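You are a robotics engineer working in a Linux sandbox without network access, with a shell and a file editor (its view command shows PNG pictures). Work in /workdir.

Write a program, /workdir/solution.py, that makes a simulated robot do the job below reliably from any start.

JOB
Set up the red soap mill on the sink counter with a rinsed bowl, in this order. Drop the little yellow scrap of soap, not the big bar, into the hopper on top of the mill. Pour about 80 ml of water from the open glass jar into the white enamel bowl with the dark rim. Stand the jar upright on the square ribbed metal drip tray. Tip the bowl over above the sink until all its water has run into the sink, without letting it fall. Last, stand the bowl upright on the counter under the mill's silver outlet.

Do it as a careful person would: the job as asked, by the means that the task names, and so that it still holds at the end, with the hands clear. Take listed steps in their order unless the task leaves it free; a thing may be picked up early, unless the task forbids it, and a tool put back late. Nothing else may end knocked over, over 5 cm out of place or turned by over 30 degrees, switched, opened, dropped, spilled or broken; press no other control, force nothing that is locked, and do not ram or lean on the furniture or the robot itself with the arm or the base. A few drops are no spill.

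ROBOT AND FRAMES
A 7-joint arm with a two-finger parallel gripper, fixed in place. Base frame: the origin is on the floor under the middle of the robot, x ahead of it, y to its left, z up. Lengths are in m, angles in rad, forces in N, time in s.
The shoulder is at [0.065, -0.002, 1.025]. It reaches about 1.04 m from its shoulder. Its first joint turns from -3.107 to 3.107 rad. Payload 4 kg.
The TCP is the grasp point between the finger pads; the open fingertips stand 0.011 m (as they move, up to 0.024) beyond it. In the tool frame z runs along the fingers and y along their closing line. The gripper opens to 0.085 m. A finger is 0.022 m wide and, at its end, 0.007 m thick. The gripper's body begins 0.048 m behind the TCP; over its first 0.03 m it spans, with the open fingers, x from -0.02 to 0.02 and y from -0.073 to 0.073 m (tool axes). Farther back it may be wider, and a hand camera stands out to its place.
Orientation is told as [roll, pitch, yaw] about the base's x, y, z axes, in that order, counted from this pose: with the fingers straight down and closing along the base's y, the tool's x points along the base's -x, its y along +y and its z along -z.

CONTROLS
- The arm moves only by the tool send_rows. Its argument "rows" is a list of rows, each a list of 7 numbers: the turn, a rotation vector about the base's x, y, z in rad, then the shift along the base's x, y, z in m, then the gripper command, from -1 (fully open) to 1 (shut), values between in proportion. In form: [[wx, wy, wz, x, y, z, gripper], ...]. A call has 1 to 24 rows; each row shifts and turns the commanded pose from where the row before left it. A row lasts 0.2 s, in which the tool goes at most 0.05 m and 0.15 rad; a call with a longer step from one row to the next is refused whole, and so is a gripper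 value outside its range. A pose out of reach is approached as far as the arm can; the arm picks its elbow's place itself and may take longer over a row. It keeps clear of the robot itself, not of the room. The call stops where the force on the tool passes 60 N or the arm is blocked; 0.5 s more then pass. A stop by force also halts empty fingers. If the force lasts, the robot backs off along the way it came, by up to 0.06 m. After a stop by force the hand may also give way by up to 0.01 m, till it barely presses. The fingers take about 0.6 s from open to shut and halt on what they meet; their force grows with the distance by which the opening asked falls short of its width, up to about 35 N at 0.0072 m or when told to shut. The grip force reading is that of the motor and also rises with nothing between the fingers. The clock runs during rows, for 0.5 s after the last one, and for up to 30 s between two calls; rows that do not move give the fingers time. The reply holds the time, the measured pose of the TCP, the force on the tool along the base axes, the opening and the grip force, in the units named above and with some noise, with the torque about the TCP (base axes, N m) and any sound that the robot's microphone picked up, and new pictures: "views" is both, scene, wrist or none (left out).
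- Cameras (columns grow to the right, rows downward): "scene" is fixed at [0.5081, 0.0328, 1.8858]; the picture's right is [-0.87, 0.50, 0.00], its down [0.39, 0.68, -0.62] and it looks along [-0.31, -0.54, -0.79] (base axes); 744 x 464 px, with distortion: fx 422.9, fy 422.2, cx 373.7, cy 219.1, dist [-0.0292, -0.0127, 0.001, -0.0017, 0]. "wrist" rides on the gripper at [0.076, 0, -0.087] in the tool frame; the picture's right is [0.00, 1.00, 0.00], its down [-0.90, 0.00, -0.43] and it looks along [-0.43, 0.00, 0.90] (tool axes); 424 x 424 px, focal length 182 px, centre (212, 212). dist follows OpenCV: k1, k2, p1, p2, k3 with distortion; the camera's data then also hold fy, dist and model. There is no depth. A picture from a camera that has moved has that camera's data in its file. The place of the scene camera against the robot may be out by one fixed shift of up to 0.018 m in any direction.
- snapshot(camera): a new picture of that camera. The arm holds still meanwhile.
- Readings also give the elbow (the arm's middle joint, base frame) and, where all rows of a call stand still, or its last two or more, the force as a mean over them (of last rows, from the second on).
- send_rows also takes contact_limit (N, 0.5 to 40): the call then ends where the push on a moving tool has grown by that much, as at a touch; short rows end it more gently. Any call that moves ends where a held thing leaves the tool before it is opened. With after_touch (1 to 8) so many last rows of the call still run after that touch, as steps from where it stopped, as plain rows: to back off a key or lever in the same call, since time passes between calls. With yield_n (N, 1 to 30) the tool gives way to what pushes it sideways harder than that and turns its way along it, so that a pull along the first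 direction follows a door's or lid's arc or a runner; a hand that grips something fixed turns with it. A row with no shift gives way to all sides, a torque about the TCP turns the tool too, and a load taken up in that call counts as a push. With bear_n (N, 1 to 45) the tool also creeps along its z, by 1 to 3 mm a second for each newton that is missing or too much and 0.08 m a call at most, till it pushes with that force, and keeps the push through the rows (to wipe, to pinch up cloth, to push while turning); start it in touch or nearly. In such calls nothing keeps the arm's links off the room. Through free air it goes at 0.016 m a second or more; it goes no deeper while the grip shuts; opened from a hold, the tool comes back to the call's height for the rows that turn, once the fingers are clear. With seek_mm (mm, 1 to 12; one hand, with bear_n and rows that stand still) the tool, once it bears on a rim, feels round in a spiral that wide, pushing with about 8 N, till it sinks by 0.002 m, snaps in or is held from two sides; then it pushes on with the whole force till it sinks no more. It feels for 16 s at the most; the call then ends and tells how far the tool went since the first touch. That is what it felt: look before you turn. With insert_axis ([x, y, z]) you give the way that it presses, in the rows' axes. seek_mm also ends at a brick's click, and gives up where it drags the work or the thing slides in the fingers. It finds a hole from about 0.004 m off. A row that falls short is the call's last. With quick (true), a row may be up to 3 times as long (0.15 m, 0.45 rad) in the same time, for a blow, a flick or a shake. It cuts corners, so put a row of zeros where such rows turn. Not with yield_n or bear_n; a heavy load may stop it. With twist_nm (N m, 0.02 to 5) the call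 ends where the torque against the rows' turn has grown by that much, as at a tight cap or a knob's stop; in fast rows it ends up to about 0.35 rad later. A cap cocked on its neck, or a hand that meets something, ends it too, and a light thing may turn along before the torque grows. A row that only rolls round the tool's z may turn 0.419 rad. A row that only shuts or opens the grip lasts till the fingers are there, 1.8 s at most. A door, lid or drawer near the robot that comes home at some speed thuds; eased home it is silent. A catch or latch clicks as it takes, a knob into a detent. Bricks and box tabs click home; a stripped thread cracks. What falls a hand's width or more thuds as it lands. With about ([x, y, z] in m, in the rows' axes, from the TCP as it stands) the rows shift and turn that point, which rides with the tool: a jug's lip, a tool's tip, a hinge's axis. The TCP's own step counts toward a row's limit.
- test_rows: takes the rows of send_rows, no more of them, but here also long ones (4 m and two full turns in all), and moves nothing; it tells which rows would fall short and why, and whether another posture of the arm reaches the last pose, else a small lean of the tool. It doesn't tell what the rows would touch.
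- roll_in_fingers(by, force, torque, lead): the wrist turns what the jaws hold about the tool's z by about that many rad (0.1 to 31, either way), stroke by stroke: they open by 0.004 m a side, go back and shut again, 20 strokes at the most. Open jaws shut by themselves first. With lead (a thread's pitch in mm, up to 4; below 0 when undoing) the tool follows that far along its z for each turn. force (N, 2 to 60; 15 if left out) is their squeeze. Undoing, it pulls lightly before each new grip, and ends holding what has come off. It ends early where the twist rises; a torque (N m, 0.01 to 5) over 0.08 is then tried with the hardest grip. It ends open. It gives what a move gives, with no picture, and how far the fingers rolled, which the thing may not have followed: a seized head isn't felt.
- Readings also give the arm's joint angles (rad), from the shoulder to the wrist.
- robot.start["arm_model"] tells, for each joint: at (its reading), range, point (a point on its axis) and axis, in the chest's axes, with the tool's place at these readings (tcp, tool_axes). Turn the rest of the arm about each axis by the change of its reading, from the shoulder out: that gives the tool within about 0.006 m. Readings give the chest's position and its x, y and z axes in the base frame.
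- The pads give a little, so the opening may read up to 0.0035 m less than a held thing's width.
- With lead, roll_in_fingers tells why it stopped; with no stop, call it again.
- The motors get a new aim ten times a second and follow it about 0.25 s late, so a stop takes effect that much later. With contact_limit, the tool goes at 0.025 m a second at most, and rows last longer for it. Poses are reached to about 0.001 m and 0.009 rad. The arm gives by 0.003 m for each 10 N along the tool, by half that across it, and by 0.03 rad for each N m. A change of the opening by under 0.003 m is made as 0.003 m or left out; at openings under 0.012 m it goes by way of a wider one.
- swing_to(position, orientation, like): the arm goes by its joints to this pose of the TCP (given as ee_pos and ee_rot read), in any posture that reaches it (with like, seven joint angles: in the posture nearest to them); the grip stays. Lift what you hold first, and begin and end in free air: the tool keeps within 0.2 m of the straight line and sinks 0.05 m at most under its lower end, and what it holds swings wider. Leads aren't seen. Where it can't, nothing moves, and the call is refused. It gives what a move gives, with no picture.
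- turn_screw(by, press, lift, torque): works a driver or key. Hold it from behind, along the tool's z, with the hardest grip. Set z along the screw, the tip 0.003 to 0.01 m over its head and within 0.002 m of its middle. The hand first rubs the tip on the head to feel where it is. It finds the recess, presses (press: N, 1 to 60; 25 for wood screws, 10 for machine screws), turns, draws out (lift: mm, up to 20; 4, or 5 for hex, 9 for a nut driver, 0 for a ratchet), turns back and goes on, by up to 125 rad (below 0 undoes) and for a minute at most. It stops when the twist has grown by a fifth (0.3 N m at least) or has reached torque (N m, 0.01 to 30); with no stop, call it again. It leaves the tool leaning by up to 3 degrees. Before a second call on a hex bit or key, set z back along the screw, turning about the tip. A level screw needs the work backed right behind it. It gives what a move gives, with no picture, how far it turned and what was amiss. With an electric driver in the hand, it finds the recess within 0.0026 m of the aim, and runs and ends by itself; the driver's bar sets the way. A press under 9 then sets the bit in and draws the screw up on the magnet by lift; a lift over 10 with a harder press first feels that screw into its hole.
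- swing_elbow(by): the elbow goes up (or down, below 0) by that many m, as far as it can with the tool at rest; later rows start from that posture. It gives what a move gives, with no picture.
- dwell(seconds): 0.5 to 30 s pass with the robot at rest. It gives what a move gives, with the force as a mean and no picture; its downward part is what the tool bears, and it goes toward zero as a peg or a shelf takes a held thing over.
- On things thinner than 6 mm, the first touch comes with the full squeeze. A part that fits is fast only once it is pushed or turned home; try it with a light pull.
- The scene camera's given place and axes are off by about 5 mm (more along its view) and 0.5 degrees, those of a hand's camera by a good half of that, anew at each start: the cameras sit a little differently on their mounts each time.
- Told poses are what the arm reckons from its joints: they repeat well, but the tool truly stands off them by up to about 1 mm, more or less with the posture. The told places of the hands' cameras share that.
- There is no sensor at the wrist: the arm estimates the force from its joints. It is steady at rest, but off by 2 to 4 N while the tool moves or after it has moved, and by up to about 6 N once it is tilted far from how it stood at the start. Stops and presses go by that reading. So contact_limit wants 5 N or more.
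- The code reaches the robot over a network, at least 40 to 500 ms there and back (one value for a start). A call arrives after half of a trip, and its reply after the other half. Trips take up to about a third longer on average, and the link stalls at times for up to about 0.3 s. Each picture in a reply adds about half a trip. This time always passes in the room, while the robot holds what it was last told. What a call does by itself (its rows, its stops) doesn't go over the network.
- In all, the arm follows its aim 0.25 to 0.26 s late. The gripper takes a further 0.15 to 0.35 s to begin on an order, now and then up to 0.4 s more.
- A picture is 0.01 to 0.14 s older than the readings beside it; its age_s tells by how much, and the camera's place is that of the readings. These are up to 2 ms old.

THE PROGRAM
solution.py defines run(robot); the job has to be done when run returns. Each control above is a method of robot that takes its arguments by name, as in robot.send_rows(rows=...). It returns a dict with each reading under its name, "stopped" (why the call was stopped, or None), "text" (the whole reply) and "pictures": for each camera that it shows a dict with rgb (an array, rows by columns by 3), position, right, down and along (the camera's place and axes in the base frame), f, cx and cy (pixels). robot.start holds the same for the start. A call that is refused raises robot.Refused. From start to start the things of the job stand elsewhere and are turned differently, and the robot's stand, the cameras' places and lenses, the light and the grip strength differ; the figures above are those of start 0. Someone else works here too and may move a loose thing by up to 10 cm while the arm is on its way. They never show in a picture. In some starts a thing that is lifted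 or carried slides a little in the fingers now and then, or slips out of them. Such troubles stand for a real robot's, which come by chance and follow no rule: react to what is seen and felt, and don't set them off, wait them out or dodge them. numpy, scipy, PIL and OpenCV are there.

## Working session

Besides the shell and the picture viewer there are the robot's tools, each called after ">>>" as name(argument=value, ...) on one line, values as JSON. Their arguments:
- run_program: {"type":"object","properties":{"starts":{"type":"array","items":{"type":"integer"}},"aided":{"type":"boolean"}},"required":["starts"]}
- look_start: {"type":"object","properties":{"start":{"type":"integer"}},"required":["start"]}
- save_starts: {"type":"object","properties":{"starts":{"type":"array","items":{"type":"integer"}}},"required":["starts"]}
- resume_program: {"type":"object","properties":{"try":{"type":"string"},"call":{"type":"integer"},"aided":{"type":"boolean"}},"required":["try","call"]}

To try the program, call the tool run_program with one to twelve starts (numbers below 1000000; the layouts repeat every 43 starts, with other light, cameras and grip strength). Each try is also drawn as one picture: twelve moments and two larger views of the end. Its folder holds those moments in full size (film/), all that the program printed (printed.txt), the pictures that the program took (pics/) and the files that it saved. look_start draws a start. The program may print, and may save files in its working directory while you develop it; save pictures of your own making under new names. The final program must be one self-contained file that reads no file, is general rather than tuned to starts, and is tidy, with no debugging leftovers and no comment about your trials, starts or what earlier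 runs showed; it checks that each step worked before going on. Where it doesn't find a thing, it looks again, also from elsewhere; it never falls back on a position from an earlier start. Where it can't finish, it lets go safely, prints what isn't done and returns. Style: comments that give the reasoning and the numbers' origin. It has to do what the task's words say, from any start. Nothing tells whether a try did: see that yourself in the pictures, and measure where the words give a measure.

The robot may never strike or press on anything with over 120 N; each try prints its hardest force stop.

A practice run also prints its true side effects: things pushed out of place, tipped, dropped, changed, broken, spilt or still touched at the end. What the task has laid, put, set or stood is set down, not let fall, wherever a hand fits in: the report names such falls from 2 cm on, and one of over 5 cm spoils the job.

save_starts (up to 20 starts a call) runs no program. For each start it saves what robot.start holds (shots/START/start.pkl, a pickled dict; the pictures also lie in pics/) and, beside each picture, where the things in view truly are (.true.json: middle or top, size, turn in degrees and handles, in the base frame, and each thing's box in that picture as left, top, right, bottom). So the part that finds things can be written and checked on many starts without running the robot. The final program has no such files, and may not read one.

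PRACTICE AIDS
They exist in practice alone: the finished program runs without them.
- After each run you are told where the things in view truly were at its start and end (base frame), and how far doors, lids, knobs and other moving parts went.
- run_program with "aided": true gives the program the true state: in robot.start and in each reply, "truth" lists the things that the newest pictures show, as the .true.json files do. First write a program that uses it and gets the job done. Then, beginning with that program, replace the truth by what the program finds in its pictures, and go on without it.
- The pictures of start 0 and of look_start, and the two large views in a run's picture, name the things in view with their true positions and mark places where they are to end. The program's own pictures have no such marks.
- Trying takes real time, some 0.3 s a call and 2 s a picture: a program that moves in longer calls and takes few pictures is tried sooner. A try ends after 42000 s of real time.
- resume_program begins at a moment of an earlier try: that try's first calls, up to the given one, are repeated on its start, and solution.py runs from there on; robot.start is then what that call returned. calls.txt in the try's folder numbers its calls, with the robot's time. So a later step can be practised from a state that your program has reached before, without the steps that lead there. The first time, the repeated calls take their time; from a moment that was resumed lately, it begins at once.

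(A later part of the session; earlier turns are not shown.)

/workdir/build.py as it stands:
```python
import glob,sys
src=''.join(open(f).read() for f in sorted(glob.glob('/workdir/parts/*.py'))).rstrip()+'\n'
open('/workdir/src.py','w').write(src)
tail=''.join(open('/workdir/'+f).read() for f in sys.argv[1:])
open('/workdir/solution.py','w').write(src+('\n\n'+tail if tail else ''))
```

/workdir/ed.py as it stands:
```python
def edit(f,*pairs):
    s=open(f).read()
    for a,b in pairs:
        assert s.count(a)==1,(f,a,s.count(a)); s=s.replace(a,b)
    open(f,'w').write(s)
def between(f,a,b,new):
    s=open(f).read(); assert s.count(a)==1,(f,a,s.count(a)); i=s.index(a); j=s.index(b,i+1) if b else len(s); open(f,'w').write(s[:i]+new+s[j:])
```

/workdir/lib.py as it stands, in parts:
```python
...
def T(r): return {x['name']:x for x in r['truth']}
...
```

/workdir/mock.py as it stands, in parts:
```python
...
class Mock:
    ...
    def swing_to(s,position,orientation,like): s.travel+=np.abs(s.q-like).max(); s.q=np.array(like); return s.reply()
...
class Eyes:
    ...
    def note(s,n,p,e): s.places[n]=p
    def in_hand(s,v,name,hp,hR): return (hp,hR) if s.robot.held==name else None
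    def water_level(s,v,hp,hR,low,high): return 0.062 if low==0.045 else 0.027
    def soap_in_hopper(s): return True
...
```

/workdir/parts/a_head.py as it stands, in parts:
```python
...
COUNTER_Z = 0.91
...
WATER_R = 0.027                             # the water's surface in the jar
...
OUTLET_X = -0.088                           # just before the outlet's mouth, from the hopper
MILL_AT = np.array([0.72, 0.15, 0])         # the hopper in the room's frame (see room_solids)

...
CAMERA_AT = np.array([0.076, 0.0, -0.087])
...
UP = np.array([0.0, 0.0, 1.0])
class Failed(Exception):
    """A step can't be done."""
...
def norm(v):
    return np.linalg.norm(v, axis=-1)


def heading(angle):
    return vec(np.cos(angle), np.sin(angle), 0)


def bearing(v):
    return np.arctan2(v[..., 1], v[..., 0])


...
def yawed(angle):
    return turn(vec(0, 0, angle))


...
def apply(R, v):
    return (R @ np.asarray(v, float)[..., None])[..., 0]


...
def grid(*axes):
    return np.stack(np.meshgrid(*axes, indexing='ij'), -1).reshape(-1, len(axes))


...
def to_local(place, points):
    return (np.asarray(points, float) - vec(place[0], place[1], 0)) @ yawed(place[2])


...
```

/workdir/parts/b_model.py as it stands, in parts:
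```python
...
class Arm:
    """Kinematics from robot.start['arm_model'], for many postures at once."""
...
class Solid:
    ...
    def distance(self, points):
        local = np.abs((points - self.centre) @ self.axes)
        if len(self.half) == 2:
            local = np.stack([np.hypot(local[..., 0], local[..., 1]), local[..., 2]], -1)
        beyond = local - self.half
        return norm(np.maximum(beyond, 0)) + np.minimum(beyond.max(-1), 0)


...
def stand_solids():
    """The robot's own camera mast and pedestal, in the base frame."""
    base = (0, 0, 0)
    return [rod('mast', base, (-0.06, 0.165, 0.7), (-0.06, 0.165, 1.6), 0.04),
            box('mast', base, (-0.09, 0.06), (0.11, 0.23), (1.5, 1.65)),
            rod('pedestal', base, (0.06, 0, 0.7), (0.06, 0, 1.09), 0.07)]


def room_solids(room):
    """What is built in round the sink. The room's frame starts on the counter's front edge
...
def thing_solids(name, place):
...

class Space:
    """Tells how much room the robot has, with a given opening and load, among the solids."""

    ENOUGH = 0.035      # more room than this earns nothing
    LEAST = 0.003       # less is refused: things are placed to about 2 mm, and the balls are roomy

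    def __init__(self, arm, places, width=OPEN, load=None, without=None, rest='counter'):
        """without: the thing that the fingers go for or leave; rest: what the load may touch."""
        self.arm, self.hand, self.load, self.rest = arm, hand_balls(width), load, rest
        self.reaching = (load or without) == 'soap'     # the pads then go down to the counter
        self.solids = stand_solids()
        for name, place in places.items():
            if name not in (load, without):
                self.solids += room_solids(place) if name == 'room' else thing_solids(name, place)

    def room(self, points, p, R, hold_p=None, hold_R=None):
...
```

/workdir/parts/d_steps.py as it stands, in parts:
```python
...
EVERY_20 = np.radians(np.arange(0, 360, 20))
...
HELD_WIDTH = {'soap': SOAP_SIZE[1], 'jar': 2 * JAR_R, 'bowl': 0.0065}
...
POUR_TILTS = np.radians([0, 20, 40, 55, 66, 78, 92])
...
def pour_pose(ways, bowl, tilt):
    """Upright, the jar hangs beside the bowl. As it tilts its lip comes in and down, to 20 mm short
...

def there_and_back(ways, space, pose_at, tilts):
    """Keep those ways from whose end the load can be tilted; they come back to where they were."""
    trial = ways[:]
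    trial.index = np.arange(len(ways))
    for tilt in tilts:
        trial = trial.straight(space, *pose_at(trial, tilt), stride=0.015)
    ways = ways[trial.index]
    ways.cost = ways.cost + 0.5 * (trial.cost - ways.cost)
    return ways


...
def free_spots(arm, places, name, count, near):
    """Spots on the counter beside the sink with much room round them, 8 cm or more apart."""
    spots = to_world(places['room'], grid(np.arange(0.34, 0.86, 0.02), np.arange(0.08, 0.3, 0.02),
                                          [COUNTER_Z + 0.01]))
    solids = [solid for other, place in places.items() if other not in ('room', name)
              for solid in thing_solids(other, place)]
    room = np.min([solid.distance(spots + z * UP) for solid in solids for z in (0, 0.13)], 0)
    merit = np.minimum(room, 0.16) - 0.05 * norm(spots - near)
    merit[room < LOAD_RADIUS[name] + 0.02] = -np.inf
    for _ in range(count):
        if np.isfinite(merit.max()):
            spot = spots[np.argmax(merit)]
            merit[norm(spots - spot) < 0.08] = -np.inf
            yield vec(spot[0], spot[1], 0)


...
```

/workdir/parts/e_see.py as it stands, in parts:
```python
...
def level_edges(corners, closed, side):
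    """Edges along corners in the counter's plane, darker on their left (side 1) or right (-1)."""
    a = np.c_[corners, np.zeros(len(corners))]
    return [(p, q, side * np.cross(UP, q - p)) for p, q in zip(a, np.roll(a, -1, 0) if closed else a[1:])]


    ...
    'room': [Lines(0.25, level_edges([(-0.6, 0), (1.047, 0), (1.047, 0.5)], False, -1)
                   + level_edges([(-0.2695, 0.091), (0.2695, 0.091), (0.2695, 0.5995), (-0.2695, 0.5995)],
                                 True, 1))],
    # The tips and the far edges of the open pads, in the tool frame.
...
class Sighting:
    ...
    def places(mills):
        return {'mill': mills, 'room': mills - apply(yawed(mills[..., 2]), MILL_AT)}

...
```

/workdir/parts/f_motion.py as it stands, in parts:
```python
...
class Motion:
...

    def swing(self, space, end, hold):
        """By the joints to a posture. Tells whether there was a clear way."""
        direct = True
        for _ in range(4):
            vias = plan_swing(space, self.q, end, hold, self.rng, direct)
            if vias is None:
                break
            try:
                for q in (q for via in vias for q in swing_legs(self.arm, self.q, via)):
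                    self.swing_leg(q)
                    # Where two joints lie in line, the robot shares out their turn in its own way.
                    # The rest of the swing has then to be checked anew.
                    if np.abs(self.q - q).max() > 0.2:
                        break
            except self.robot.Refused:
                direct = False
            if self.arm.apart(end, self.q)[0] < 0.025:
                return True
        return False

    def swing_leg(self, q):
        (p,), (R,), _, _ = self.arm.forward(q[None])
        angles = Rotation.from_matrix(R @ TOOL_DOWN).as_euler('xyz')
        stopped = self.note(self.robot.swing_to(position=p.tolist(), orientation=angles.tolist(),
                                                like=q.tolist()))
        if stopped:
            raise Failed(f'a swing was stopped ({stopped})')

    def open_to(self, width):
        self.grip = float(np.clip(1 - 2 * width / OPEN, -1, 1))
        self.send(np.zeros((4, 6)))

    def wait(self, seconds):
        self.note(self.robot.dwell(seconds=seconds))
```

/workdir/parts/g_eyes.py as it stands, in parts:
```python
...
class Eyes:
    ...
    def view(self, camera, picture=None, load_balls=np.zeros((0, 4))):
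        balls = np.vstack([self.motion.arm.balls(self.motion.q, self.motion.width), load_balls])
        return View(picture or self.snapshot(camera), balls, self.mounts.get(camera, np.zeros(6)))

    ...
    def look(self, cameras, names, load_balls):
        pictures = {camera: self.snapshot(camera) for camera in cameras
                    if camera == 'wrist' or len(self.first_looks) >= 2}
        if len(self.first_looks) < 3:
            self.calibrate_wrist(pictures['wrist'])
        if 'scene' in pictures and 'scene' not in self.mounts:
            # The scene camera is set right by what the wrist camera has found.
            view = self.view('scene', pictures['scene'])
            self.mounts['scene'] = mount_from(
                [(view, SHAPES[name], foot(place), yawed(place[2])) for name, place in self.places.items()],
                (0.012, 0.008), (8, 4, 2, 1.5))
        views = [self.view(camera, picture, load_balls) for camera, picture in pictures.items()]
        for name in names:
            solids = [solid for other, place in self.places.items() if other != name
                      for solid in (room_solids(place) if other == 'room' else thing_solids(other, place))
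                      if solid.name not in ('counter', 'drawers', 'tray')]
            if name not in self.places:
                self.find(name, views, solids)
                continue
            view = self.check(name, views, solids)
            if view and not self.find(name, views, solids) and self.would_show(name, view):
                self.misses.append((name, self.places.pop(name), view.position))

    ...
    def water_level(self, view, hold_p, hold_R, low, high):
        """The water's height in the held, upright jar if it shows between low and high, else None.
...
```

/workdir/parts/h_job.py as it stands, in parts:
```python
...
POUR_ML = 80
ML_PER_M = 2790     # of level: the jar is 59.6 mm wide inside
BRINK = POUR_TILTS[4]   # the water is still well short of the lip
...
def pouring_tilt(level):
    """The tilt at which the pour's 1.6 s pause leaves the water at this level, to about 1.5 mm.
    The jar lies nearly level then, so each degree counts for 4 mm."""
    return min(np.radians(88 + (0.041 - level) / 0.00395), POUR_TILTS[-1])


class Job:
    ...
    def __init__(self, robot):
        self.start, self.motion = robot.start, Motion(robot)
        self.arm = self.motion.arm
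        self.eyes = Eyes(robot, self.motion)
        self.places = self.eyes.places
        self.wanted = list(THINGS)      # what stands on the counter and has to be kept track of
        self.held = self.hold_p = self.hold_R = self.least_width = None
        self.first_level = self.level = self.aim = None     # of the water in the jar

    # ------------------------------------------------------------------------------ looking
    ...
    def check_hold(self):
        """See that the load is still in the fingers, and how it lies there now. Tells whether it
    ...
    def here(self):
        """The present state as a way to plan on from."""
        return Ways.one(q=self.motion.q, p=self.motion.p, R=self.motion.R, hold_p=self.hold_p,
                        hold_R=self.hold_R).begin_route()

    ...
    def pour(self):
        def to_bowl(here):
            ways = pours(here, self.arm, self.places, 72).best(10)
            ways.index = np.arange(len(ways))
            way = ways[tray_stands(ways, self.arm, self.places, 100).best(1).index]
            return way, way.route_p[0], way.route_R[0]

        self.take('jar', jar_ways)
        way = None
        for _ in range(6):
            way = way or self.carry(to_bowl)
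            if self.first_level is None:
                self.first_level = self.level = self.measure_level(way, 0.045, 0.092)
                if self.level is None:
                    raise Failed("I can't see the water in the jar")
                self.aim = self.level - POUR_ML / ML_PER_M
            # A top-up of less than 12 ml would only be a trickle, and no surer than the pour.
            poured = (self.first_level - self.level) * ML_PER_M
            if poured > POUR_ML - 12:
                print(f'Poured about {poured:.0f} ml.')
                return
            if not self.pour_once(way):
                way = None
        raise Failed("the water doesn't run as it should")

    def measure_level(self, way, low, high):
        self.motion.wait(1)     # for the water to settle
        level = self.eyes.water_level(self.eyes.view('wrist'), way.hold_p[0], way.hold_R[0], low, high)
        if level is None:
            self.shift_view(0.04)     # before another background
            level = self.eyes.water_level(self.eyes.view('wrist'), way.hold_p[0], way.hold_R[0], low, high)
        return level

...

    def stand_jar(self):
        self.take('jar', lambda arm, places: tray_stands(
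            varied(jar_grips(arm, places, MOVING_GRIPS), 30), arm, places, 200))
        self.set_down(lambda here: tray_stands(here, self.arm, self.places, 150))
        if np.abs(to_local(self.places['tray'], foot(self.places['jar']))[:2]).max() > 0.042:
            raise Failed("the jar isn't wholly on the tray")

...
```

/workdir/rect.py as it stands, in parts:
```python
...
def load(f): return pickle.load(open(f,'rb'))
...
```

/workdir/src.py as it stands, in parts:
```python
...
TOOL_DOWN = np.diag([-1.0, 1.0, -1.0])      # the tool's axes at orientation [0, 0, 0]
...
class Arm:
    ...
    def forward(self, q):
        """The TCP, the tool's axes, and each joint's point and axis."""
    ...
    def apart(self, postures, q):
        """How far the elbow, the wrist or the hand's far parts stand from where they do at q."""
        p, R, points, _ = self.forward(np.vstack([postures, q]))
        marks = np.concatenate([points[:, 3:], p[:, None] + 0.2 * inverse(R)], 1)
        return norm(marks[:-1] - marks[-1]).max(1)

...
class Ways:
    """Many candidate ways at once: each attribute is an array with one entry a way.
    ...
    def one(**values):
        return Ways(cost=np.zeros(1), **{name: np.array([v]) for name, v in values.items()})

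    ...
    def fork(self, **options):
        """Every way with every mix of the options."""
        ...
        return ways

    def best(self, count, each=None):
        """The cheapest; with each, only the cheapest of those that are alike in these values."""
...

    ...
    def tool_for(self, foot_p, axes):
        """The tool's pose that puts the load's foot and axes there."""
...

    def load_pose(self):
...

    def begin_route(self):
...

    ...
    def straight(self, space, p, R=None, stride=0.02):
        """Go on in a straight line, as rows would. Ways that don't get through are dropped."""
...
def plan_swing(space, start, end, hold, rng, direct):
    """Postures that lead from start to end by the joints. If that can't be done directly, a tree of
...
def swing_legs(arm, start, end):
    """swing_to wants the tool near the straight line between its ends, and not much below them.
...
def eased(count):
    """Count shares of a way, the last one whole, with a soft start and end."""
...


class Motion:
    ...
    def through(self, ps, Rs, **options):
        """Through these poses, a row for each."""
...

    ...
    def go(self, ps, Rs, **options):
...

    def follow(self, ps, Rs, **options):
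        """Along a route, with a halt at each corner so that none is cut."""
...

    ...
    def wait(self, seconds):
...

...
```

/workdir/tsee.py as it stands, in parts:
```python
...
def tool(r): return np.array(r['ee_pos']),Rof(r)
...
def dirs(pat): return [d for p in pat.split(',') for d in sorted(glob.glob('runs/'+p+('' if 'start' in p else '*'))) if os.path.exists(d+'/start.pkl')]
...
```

View /workdir/v/a.png

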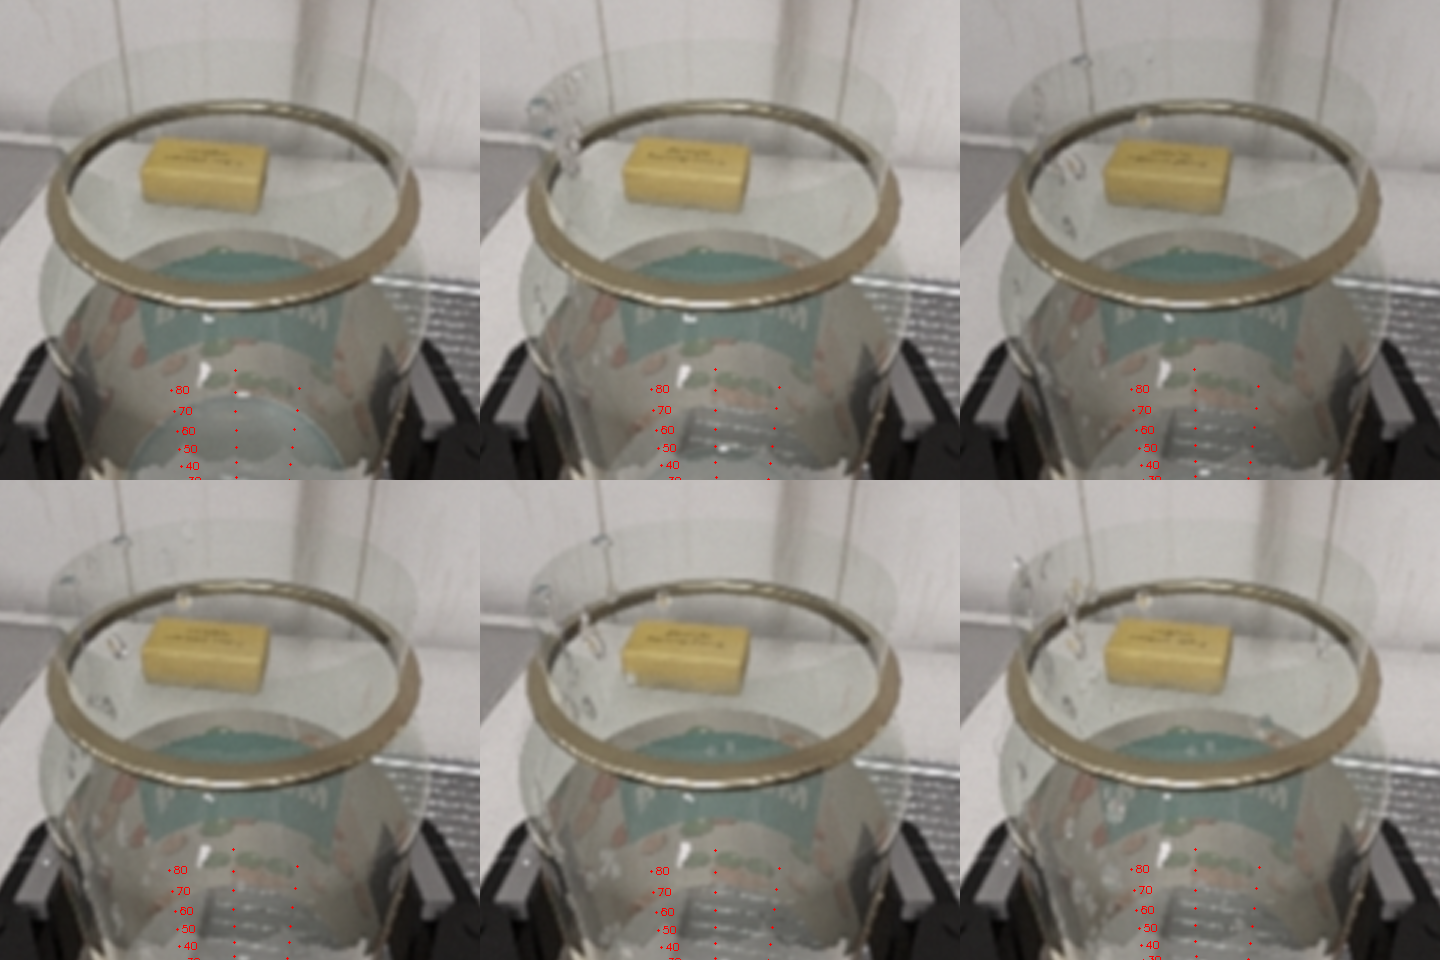

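```bash
cd /workdir && export OMP_NUM_THREADS=1 OPENBLAS_NUM_THREADS=1 && cat ed.py && cat > /tmp/e1.py <<'EOF'
import sys; sys.path.insert(0,'/workdir')
from ed import edit, between
edit('parts/d_steps.py', ('''def there_and_back(ways''','''def backdrop_room(ways, places, p, R):
    """How far the camera's lines of sight through the jar's far wall, with the tool at p, R, stay
    from all but the plain counter."""
    eye, bottom = p + apply(R, CAMERA_AT), p + apply(R, ways.hold_p)
    across, height = grid([-0.7, 0, 0.7], [0.02, 0.045, 0.07]).T[..., None]
    wall = bottom + WATER_R * heading(bearing(bottom - eye) + across) + height[..., None] * UP
    ends = wall + (wall - eye) * (wall[..., 2:] - COUNTER_Z) / (eye - wall)[..., 2:]
    lines = np.linspace(wall, ends, 4)
    x, y, _ = np.moveaxis(to_local(places['room'], ends), -1, 0)
    return np.min([(x - SINK_HALF).min(0), y.min(0)]
                  + [solid.distance(lines).min((0, 1)) for solid in solids_at(places)
                     if solid.name not in ('counter', 'drawers')], 0)


def level_views(ways, arm, places):
    """Poses near by for reading the water's level. Anything dark behind the glass looks like water,
    with the label's lower edge for its surface."""
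    (bottom,), (axes,) = ways.load_pose()
    ways = ways.fork(toward=EVERY_20[::2], far=[0, 0.03, 0.06, 0.09, 0.13], veer=[0, -0.3, 0.3, -0.6, 0.6])
    ways = ways[(ways.far > 0) | (ways.toward == 0)]
    p, R = ways.tool_for(bottom + ways.far[:, None] * heading(ways.toward), yawed(bearing(axes[:, 0]) + ways.veer))
    ways.cost = 10 * ways.far + 2 * np.abs(ways.veer) + 200 * np.maximum(0.012 - backdrop_room(ways, places, p, R), 0)
    return ways.straight(Space(arm, places, HELD_WIDTH['jar'], load='jar'), p, R)


def there_and_back(ways'''))
edit('parts/a_head.py', ('''MILL_AT = np''','''SINK_HALF = 0.2695                          # across the steel rim
MILL_AT = np'''))
edit('parts/e_see.py', ('''level_edges([(-0.2695, 0.091), (0.2695, 0.091), (0.2695, 0.5995), (-0.2695, 0.5995)],
                                 True, 1))],''','''level_edges([(-SINK_HALF, 0.091), (SINK_HALF, 0.091), (SINK_HALF, 0.5995),
                                  (-SINK_HALF, 0.5995)], True, 1))],'''))
edit('parts/b_model.py', ('''class Space:''','''def solids_at(places, without=()):
    return [solid for name, place in places.items() if name not in without
            for solid in (room_solids(place) if name == 'room' else thing_solids(name, place))]


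class Space:'''), ('''        self.solids = stand_solids()
        for name, place in places.items():
            if name not in (load, without):
                self.solids += room_solids(place) if name == 'room' else thing_solids(name, place)
''','''        self.solids = stand_solids() + solids_at(places, (load, without))
'''))
edit('parts/d_steps.py', ('''    solids = [solid for other, place in places.items() if other not in ('room', name)
              for solid in thing_solids(other, place)]
    room = np.min([solid.distance(spots + z * UP) for solid in solids for z in (0, 0.13)], 0)
''','''    room = np.min([solid.distance(spots + z * UP) for solid in solids_at(places, ('room', name))
                   for z in (0, 0.13)], 0)
'''))
edit('parts/g_eyes.py', ('''            solids = [solid for other, place in self.places.items() if other != name
                      for solid in (room_solids(place) if other == 'room' else thing_solids(other, place))
                      if solid.name not in ('counter', 'drawers', 'tray')]
''','''            solids = [solid for solid in solids_at(self.places, [name])
                      if solid.name not in ('counter', 'drawers', 'tray')]
'''))
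edit('parts/h_job.py', ('''        self.first_level = self.level = self.aim = None     # of the water in the jar
''','''        self.first_level = self.level = None    # of the water in the jar
        self.pours = 0
'''), ('''self.measure_level(way, 0.045, 0.092)
                if self.level is None:
                    raise Failed("I can't see the water in the jar")
                self.aim = self.level - POUR_ML / ML_PER_M
''','''self.measure_level(0.045, 0.092)
                if self.level is None:
                    raise Failed("I can't see the water in the jar")
'''), ('''            if not self.pour_once(way):
''','''            if self.pours == 3:
                break
            if not self.pour_once(way):
'''))
between('parts/h_job.py','    def measure_level(','    def stand_jar(','''    def measure_level(self, low, high):
        """The level between low and high, from the best pose near by, or else from another."""
        p, R, ways = self.motion.p, self.motion.R, level_views(self.here(), self.arm, self.places)
        for _ in range(2):
            way = ways.best(1)
            self.motion.follow(way.p, way.R)
            self.motion.wait(1)     # for the water to settle
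            level = self.eyes.water_level(self.eyes.view('wrist'), self.hold_p, self.hold_R, low, high)
            self.motion.follow([p], [R])
            if level:
                return level
            ways.cost = ways.cost + 10 * (norm(ways.p - way.p) < 0.025)
        return None

    def pour_once(self, way):
        """One brisk pour; a slow trickle would run down the outside of the glass. Tells whether
        the bowl and the jar were where they should be."""
        def poses(tilts):
            return map(np.concatenate, zip(*(pour_pose(way, self.places['bowl'], t) for t in tilts)))

        aim = self.first_level - POUR_ML / ML_PER_M - 0.001 * self.pours    # a top-up goes a bit farther
        ps, Rs = poses(POUR_TILTS[POUR_TILTS <= BRINK])
        self.motion.follow(ps[:1], Rs[:1])
        try:
            self.motion.go(ps, Rs)
            if self.check_hold() | self.look():     # a last look just before the water runs
                return False
            # Over, a pause, and back, all in one call, so that the network has no say in the amount.
            self.level, self.pours = aim, self.pours + 1
            stopped = self.motion.through(*poses(
                BRINK + (pouring_tilt(aim) - BRINK) * np.r_[eased(8), np.ones(8), 1 - eased(8)]))
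        finally:
            self.motion.go(ps[::-1], Rs[::-1])
        slid = self.check_hold()
        # The pads fix the jar's tilt, so after a whole pour an edge far above the aim isn't water.
        # A level that doesn't show at all has sunk behind the label's near side.
        self.level = self.measure_level(aim - 0.012, self.first_level + 0.003 if stopped else aim + 0.01) or aim
        return not slid and not stopped

''')
EOF
python3 /tmp/e1.py && python3 build.py dev_truth.py dev_log.py && cat > tlev.py <<'EOF'
from tsee import *
import sys
for d in dirs(sys.argv[1]):
    V=[pickle.load(open(f,'rb')) for f in sorted(glob.glob(d+'/v*.pkl'))]; arm=S.Arm(pickle.load(open(d+'/start.pkl','rb'))); out=[]
    for v in V:
        if 'measure_level' in v['who'] and len(out)<2:
            p,R=tool(v['reading']); hp,hR=v['hold']; w=S.Ways.one(q=np.array(v['reading']['joint angles']),p=p,R=R,hold_p=hp,hold_R=hR).begin_route()
            r=S.backdrop_room(w,v['places'],w.p,w.R)[0]; t=time.time()
            ws=S.level_views(w,arm,v['places']); b=ws.best(1)
            out.append('room %5.1f -> far %.2f veer %4.1f room %5.1f (%d, %.1fs)'%(1000*r,b.far[0],b.veer[0],1000*S.backdrop_room(b,v['places'],b.p,b.R)[0],len(ws),time.time()-t))
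    print(d[5:],*out[:1])
EOF
python3 tlev.py 015,016,019
```

```text
def edit(f,*pairs):
    s=open(f).read()
    for a,b in pairs:
        assert s.count(a)==1,(f,a,s.count(a)); s=s.replace(a,b)
    open(f,'w').write(s)
def between(f,a,b,new):
    s=open(f).read(); assert s.count(a)==1,(f,a,s.count(a)); i=s.index(a); j=s.index(b,i+1) if b else len(s); open(f,'w').write(s[:i]+new+s[j:])
015_start105 room   0.0 -> far 0.06 veer  0.0 room  17.0 (91, 0.1s)
015_start106 room  33.9 -> far 0.00 veer  0.0 room  33.9 (88, 0.1s)
015_start107 room  27.3 -> far 0.00 veer  0.0 room  27.0 (111, 0.1s)
015_start108 room   3.8 -> far 0.03 veer  0.0 room  19.4 (85, 0.1s)
015_start110 room  35.2 -> far 0.00 veer  0.0 room  35.5 (102, 0.1s)
015_start111 room  26.6 -> far 0.00 veer  0.0 room  26.5 (96, 0.1s)
016_start112 room   0.0 -> far 0.09 veer  0.0 room  20.7 (93, 0.1s)
016_start113 room  35.9 -> far 0.00 veer  0.0 room  35.8 (99, 0.1s)
016_start114
016_start116 room   0.0 -> far 0.06 veer  0.0 room  10.8 (62, 0.1s)
016_start117 room   0.4 -> far 0.03 veer  0.0 room  14.3 (89, 0.1s)
016_start118 room  28.7 -> far 0.00 veer  0.0 room  29.7 (98, 0.1s)
016_start119 room  33.6 -> far 0.00 veer  0.0 room  33.7 (77, 0.1s)
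016_start120 room   0.0 -> far 0.06 veer  0.0 room  14.1 (84, 0.1s)
016_start121 room   0.0 -> far 0.06 veer  0.0 room  18.4 (82, 0.1s)
016_start122 room  33.7 -> far 0.00 veer  0.0 room  33.8 (97, 0.1s)
016_start123 room   0.0 -> far 0.09 veer  0.0 room  34.5 (99, 0.0s)
016_start125 room  32.7 -> far 0.00 veer  0.0 room  33.9 (98, 0.1s)
019_start126 room  34.7 -> far 0.00 veer  0.0 room  34.6 (80, 0.1s)
019_start130 room   8.9 -> far 0.03 veer  0.0 room  13.9 (96, 0.0s)
019_start138 room  35.1 -> far 0.00 veer  0.0 room  35.1 (96, 0.1s)
019_start144 room   0.0 -> far 0.09 veer  0.0 room  20.1 (74, 0.1s)
019_start157 room   0.0 -> far 0.03 veer  0.0 room  24.0 (66, 0.1s)
019_start166 room   0.0 -> far 0.03 veer  0.0 room  19.7 (118, 0.1s)
```

```bash
cd /workdir && export OMP_NUM_THREADS=1 OPENBLAS_NUM_THREADS=1 && cat > /tmp/e2.py <<'EOF'
import sys; sys.path.insert(0,'/workdir')
from ed import edit, between
between('parts/f_motion.py','    def swing(self','    def open_to(','''    def swing(self, space, end, hold):
        """By the joints to a posture. Tells whether there was a clear way."""
        refused = False
        for _ in range(4):
            vias = plan_swing(space, self.q, end, hold, self.rng, direct=not refused)
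            if vias is None:
                break
            refused |= not self.swing_along([q for a, b in zip([self.q] + vias, vias)
                                             for q in swing_legs(self.arm, a, b)])
            if self.arm.apart(end, self.q)[0] < 0.025:
                return True
        return False

    def swing_along(self, legs):
        """Through these postures while the robot keeps to them. False if it refuses the way."""
        while legs:
            (p,), (R,), _, _ = self.arm.forward(legs[0][None])
            angles = Rotation.from_matrix(R @ TOOL_DOWN).as_euler('xyz')
            try:
                stopped = self.note(self.robot.swing_to(position=p.tolist(), orientation=angles.tolist(),
                                                        like=legs[0].tolist()))
            except self.robot.Refused:      # it may still take the leg's halves
                if np.abs(legs[0] - self.q).max() < 0.2:
                    return False
                legs.insert(0, (self.q + legs[0]) / 2)
                continue
            if stopped:
                raise Failed(f'a swing was stopped ({stopped})')
            # Where two joints lie in line, the robot shares out their turn in its own way. The
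            # rest of the swing has then to be checked anew.
            if np.abs(legs.pop(0) - self.q).max() > 0.2:
                break
        return True

''')
edit('mock.py',("return 0.062 if low==0.045 else 0.027","return 0.062 if low==0.045 else 0.034"))
EOF
python3 /tmp/e2.py && python3 build.py dev_truth.py dev_log.py && python3 mock.py "[15,1,28,9]"
```

```text
15  calls 176 swing 10 cpu 26 | Poured about 78 ml. / All steps are done.
 1  calls 172 swing 8 cpu 24 | Poured about 78 ml. / All steps are done.
28  calls 244 swing 11 cpu 51 | Poured about 78 ml. / All steps are done.
 9  calls 167 swing 10 cpu 24 | Poured about 78 ml. / All steps are done.
```

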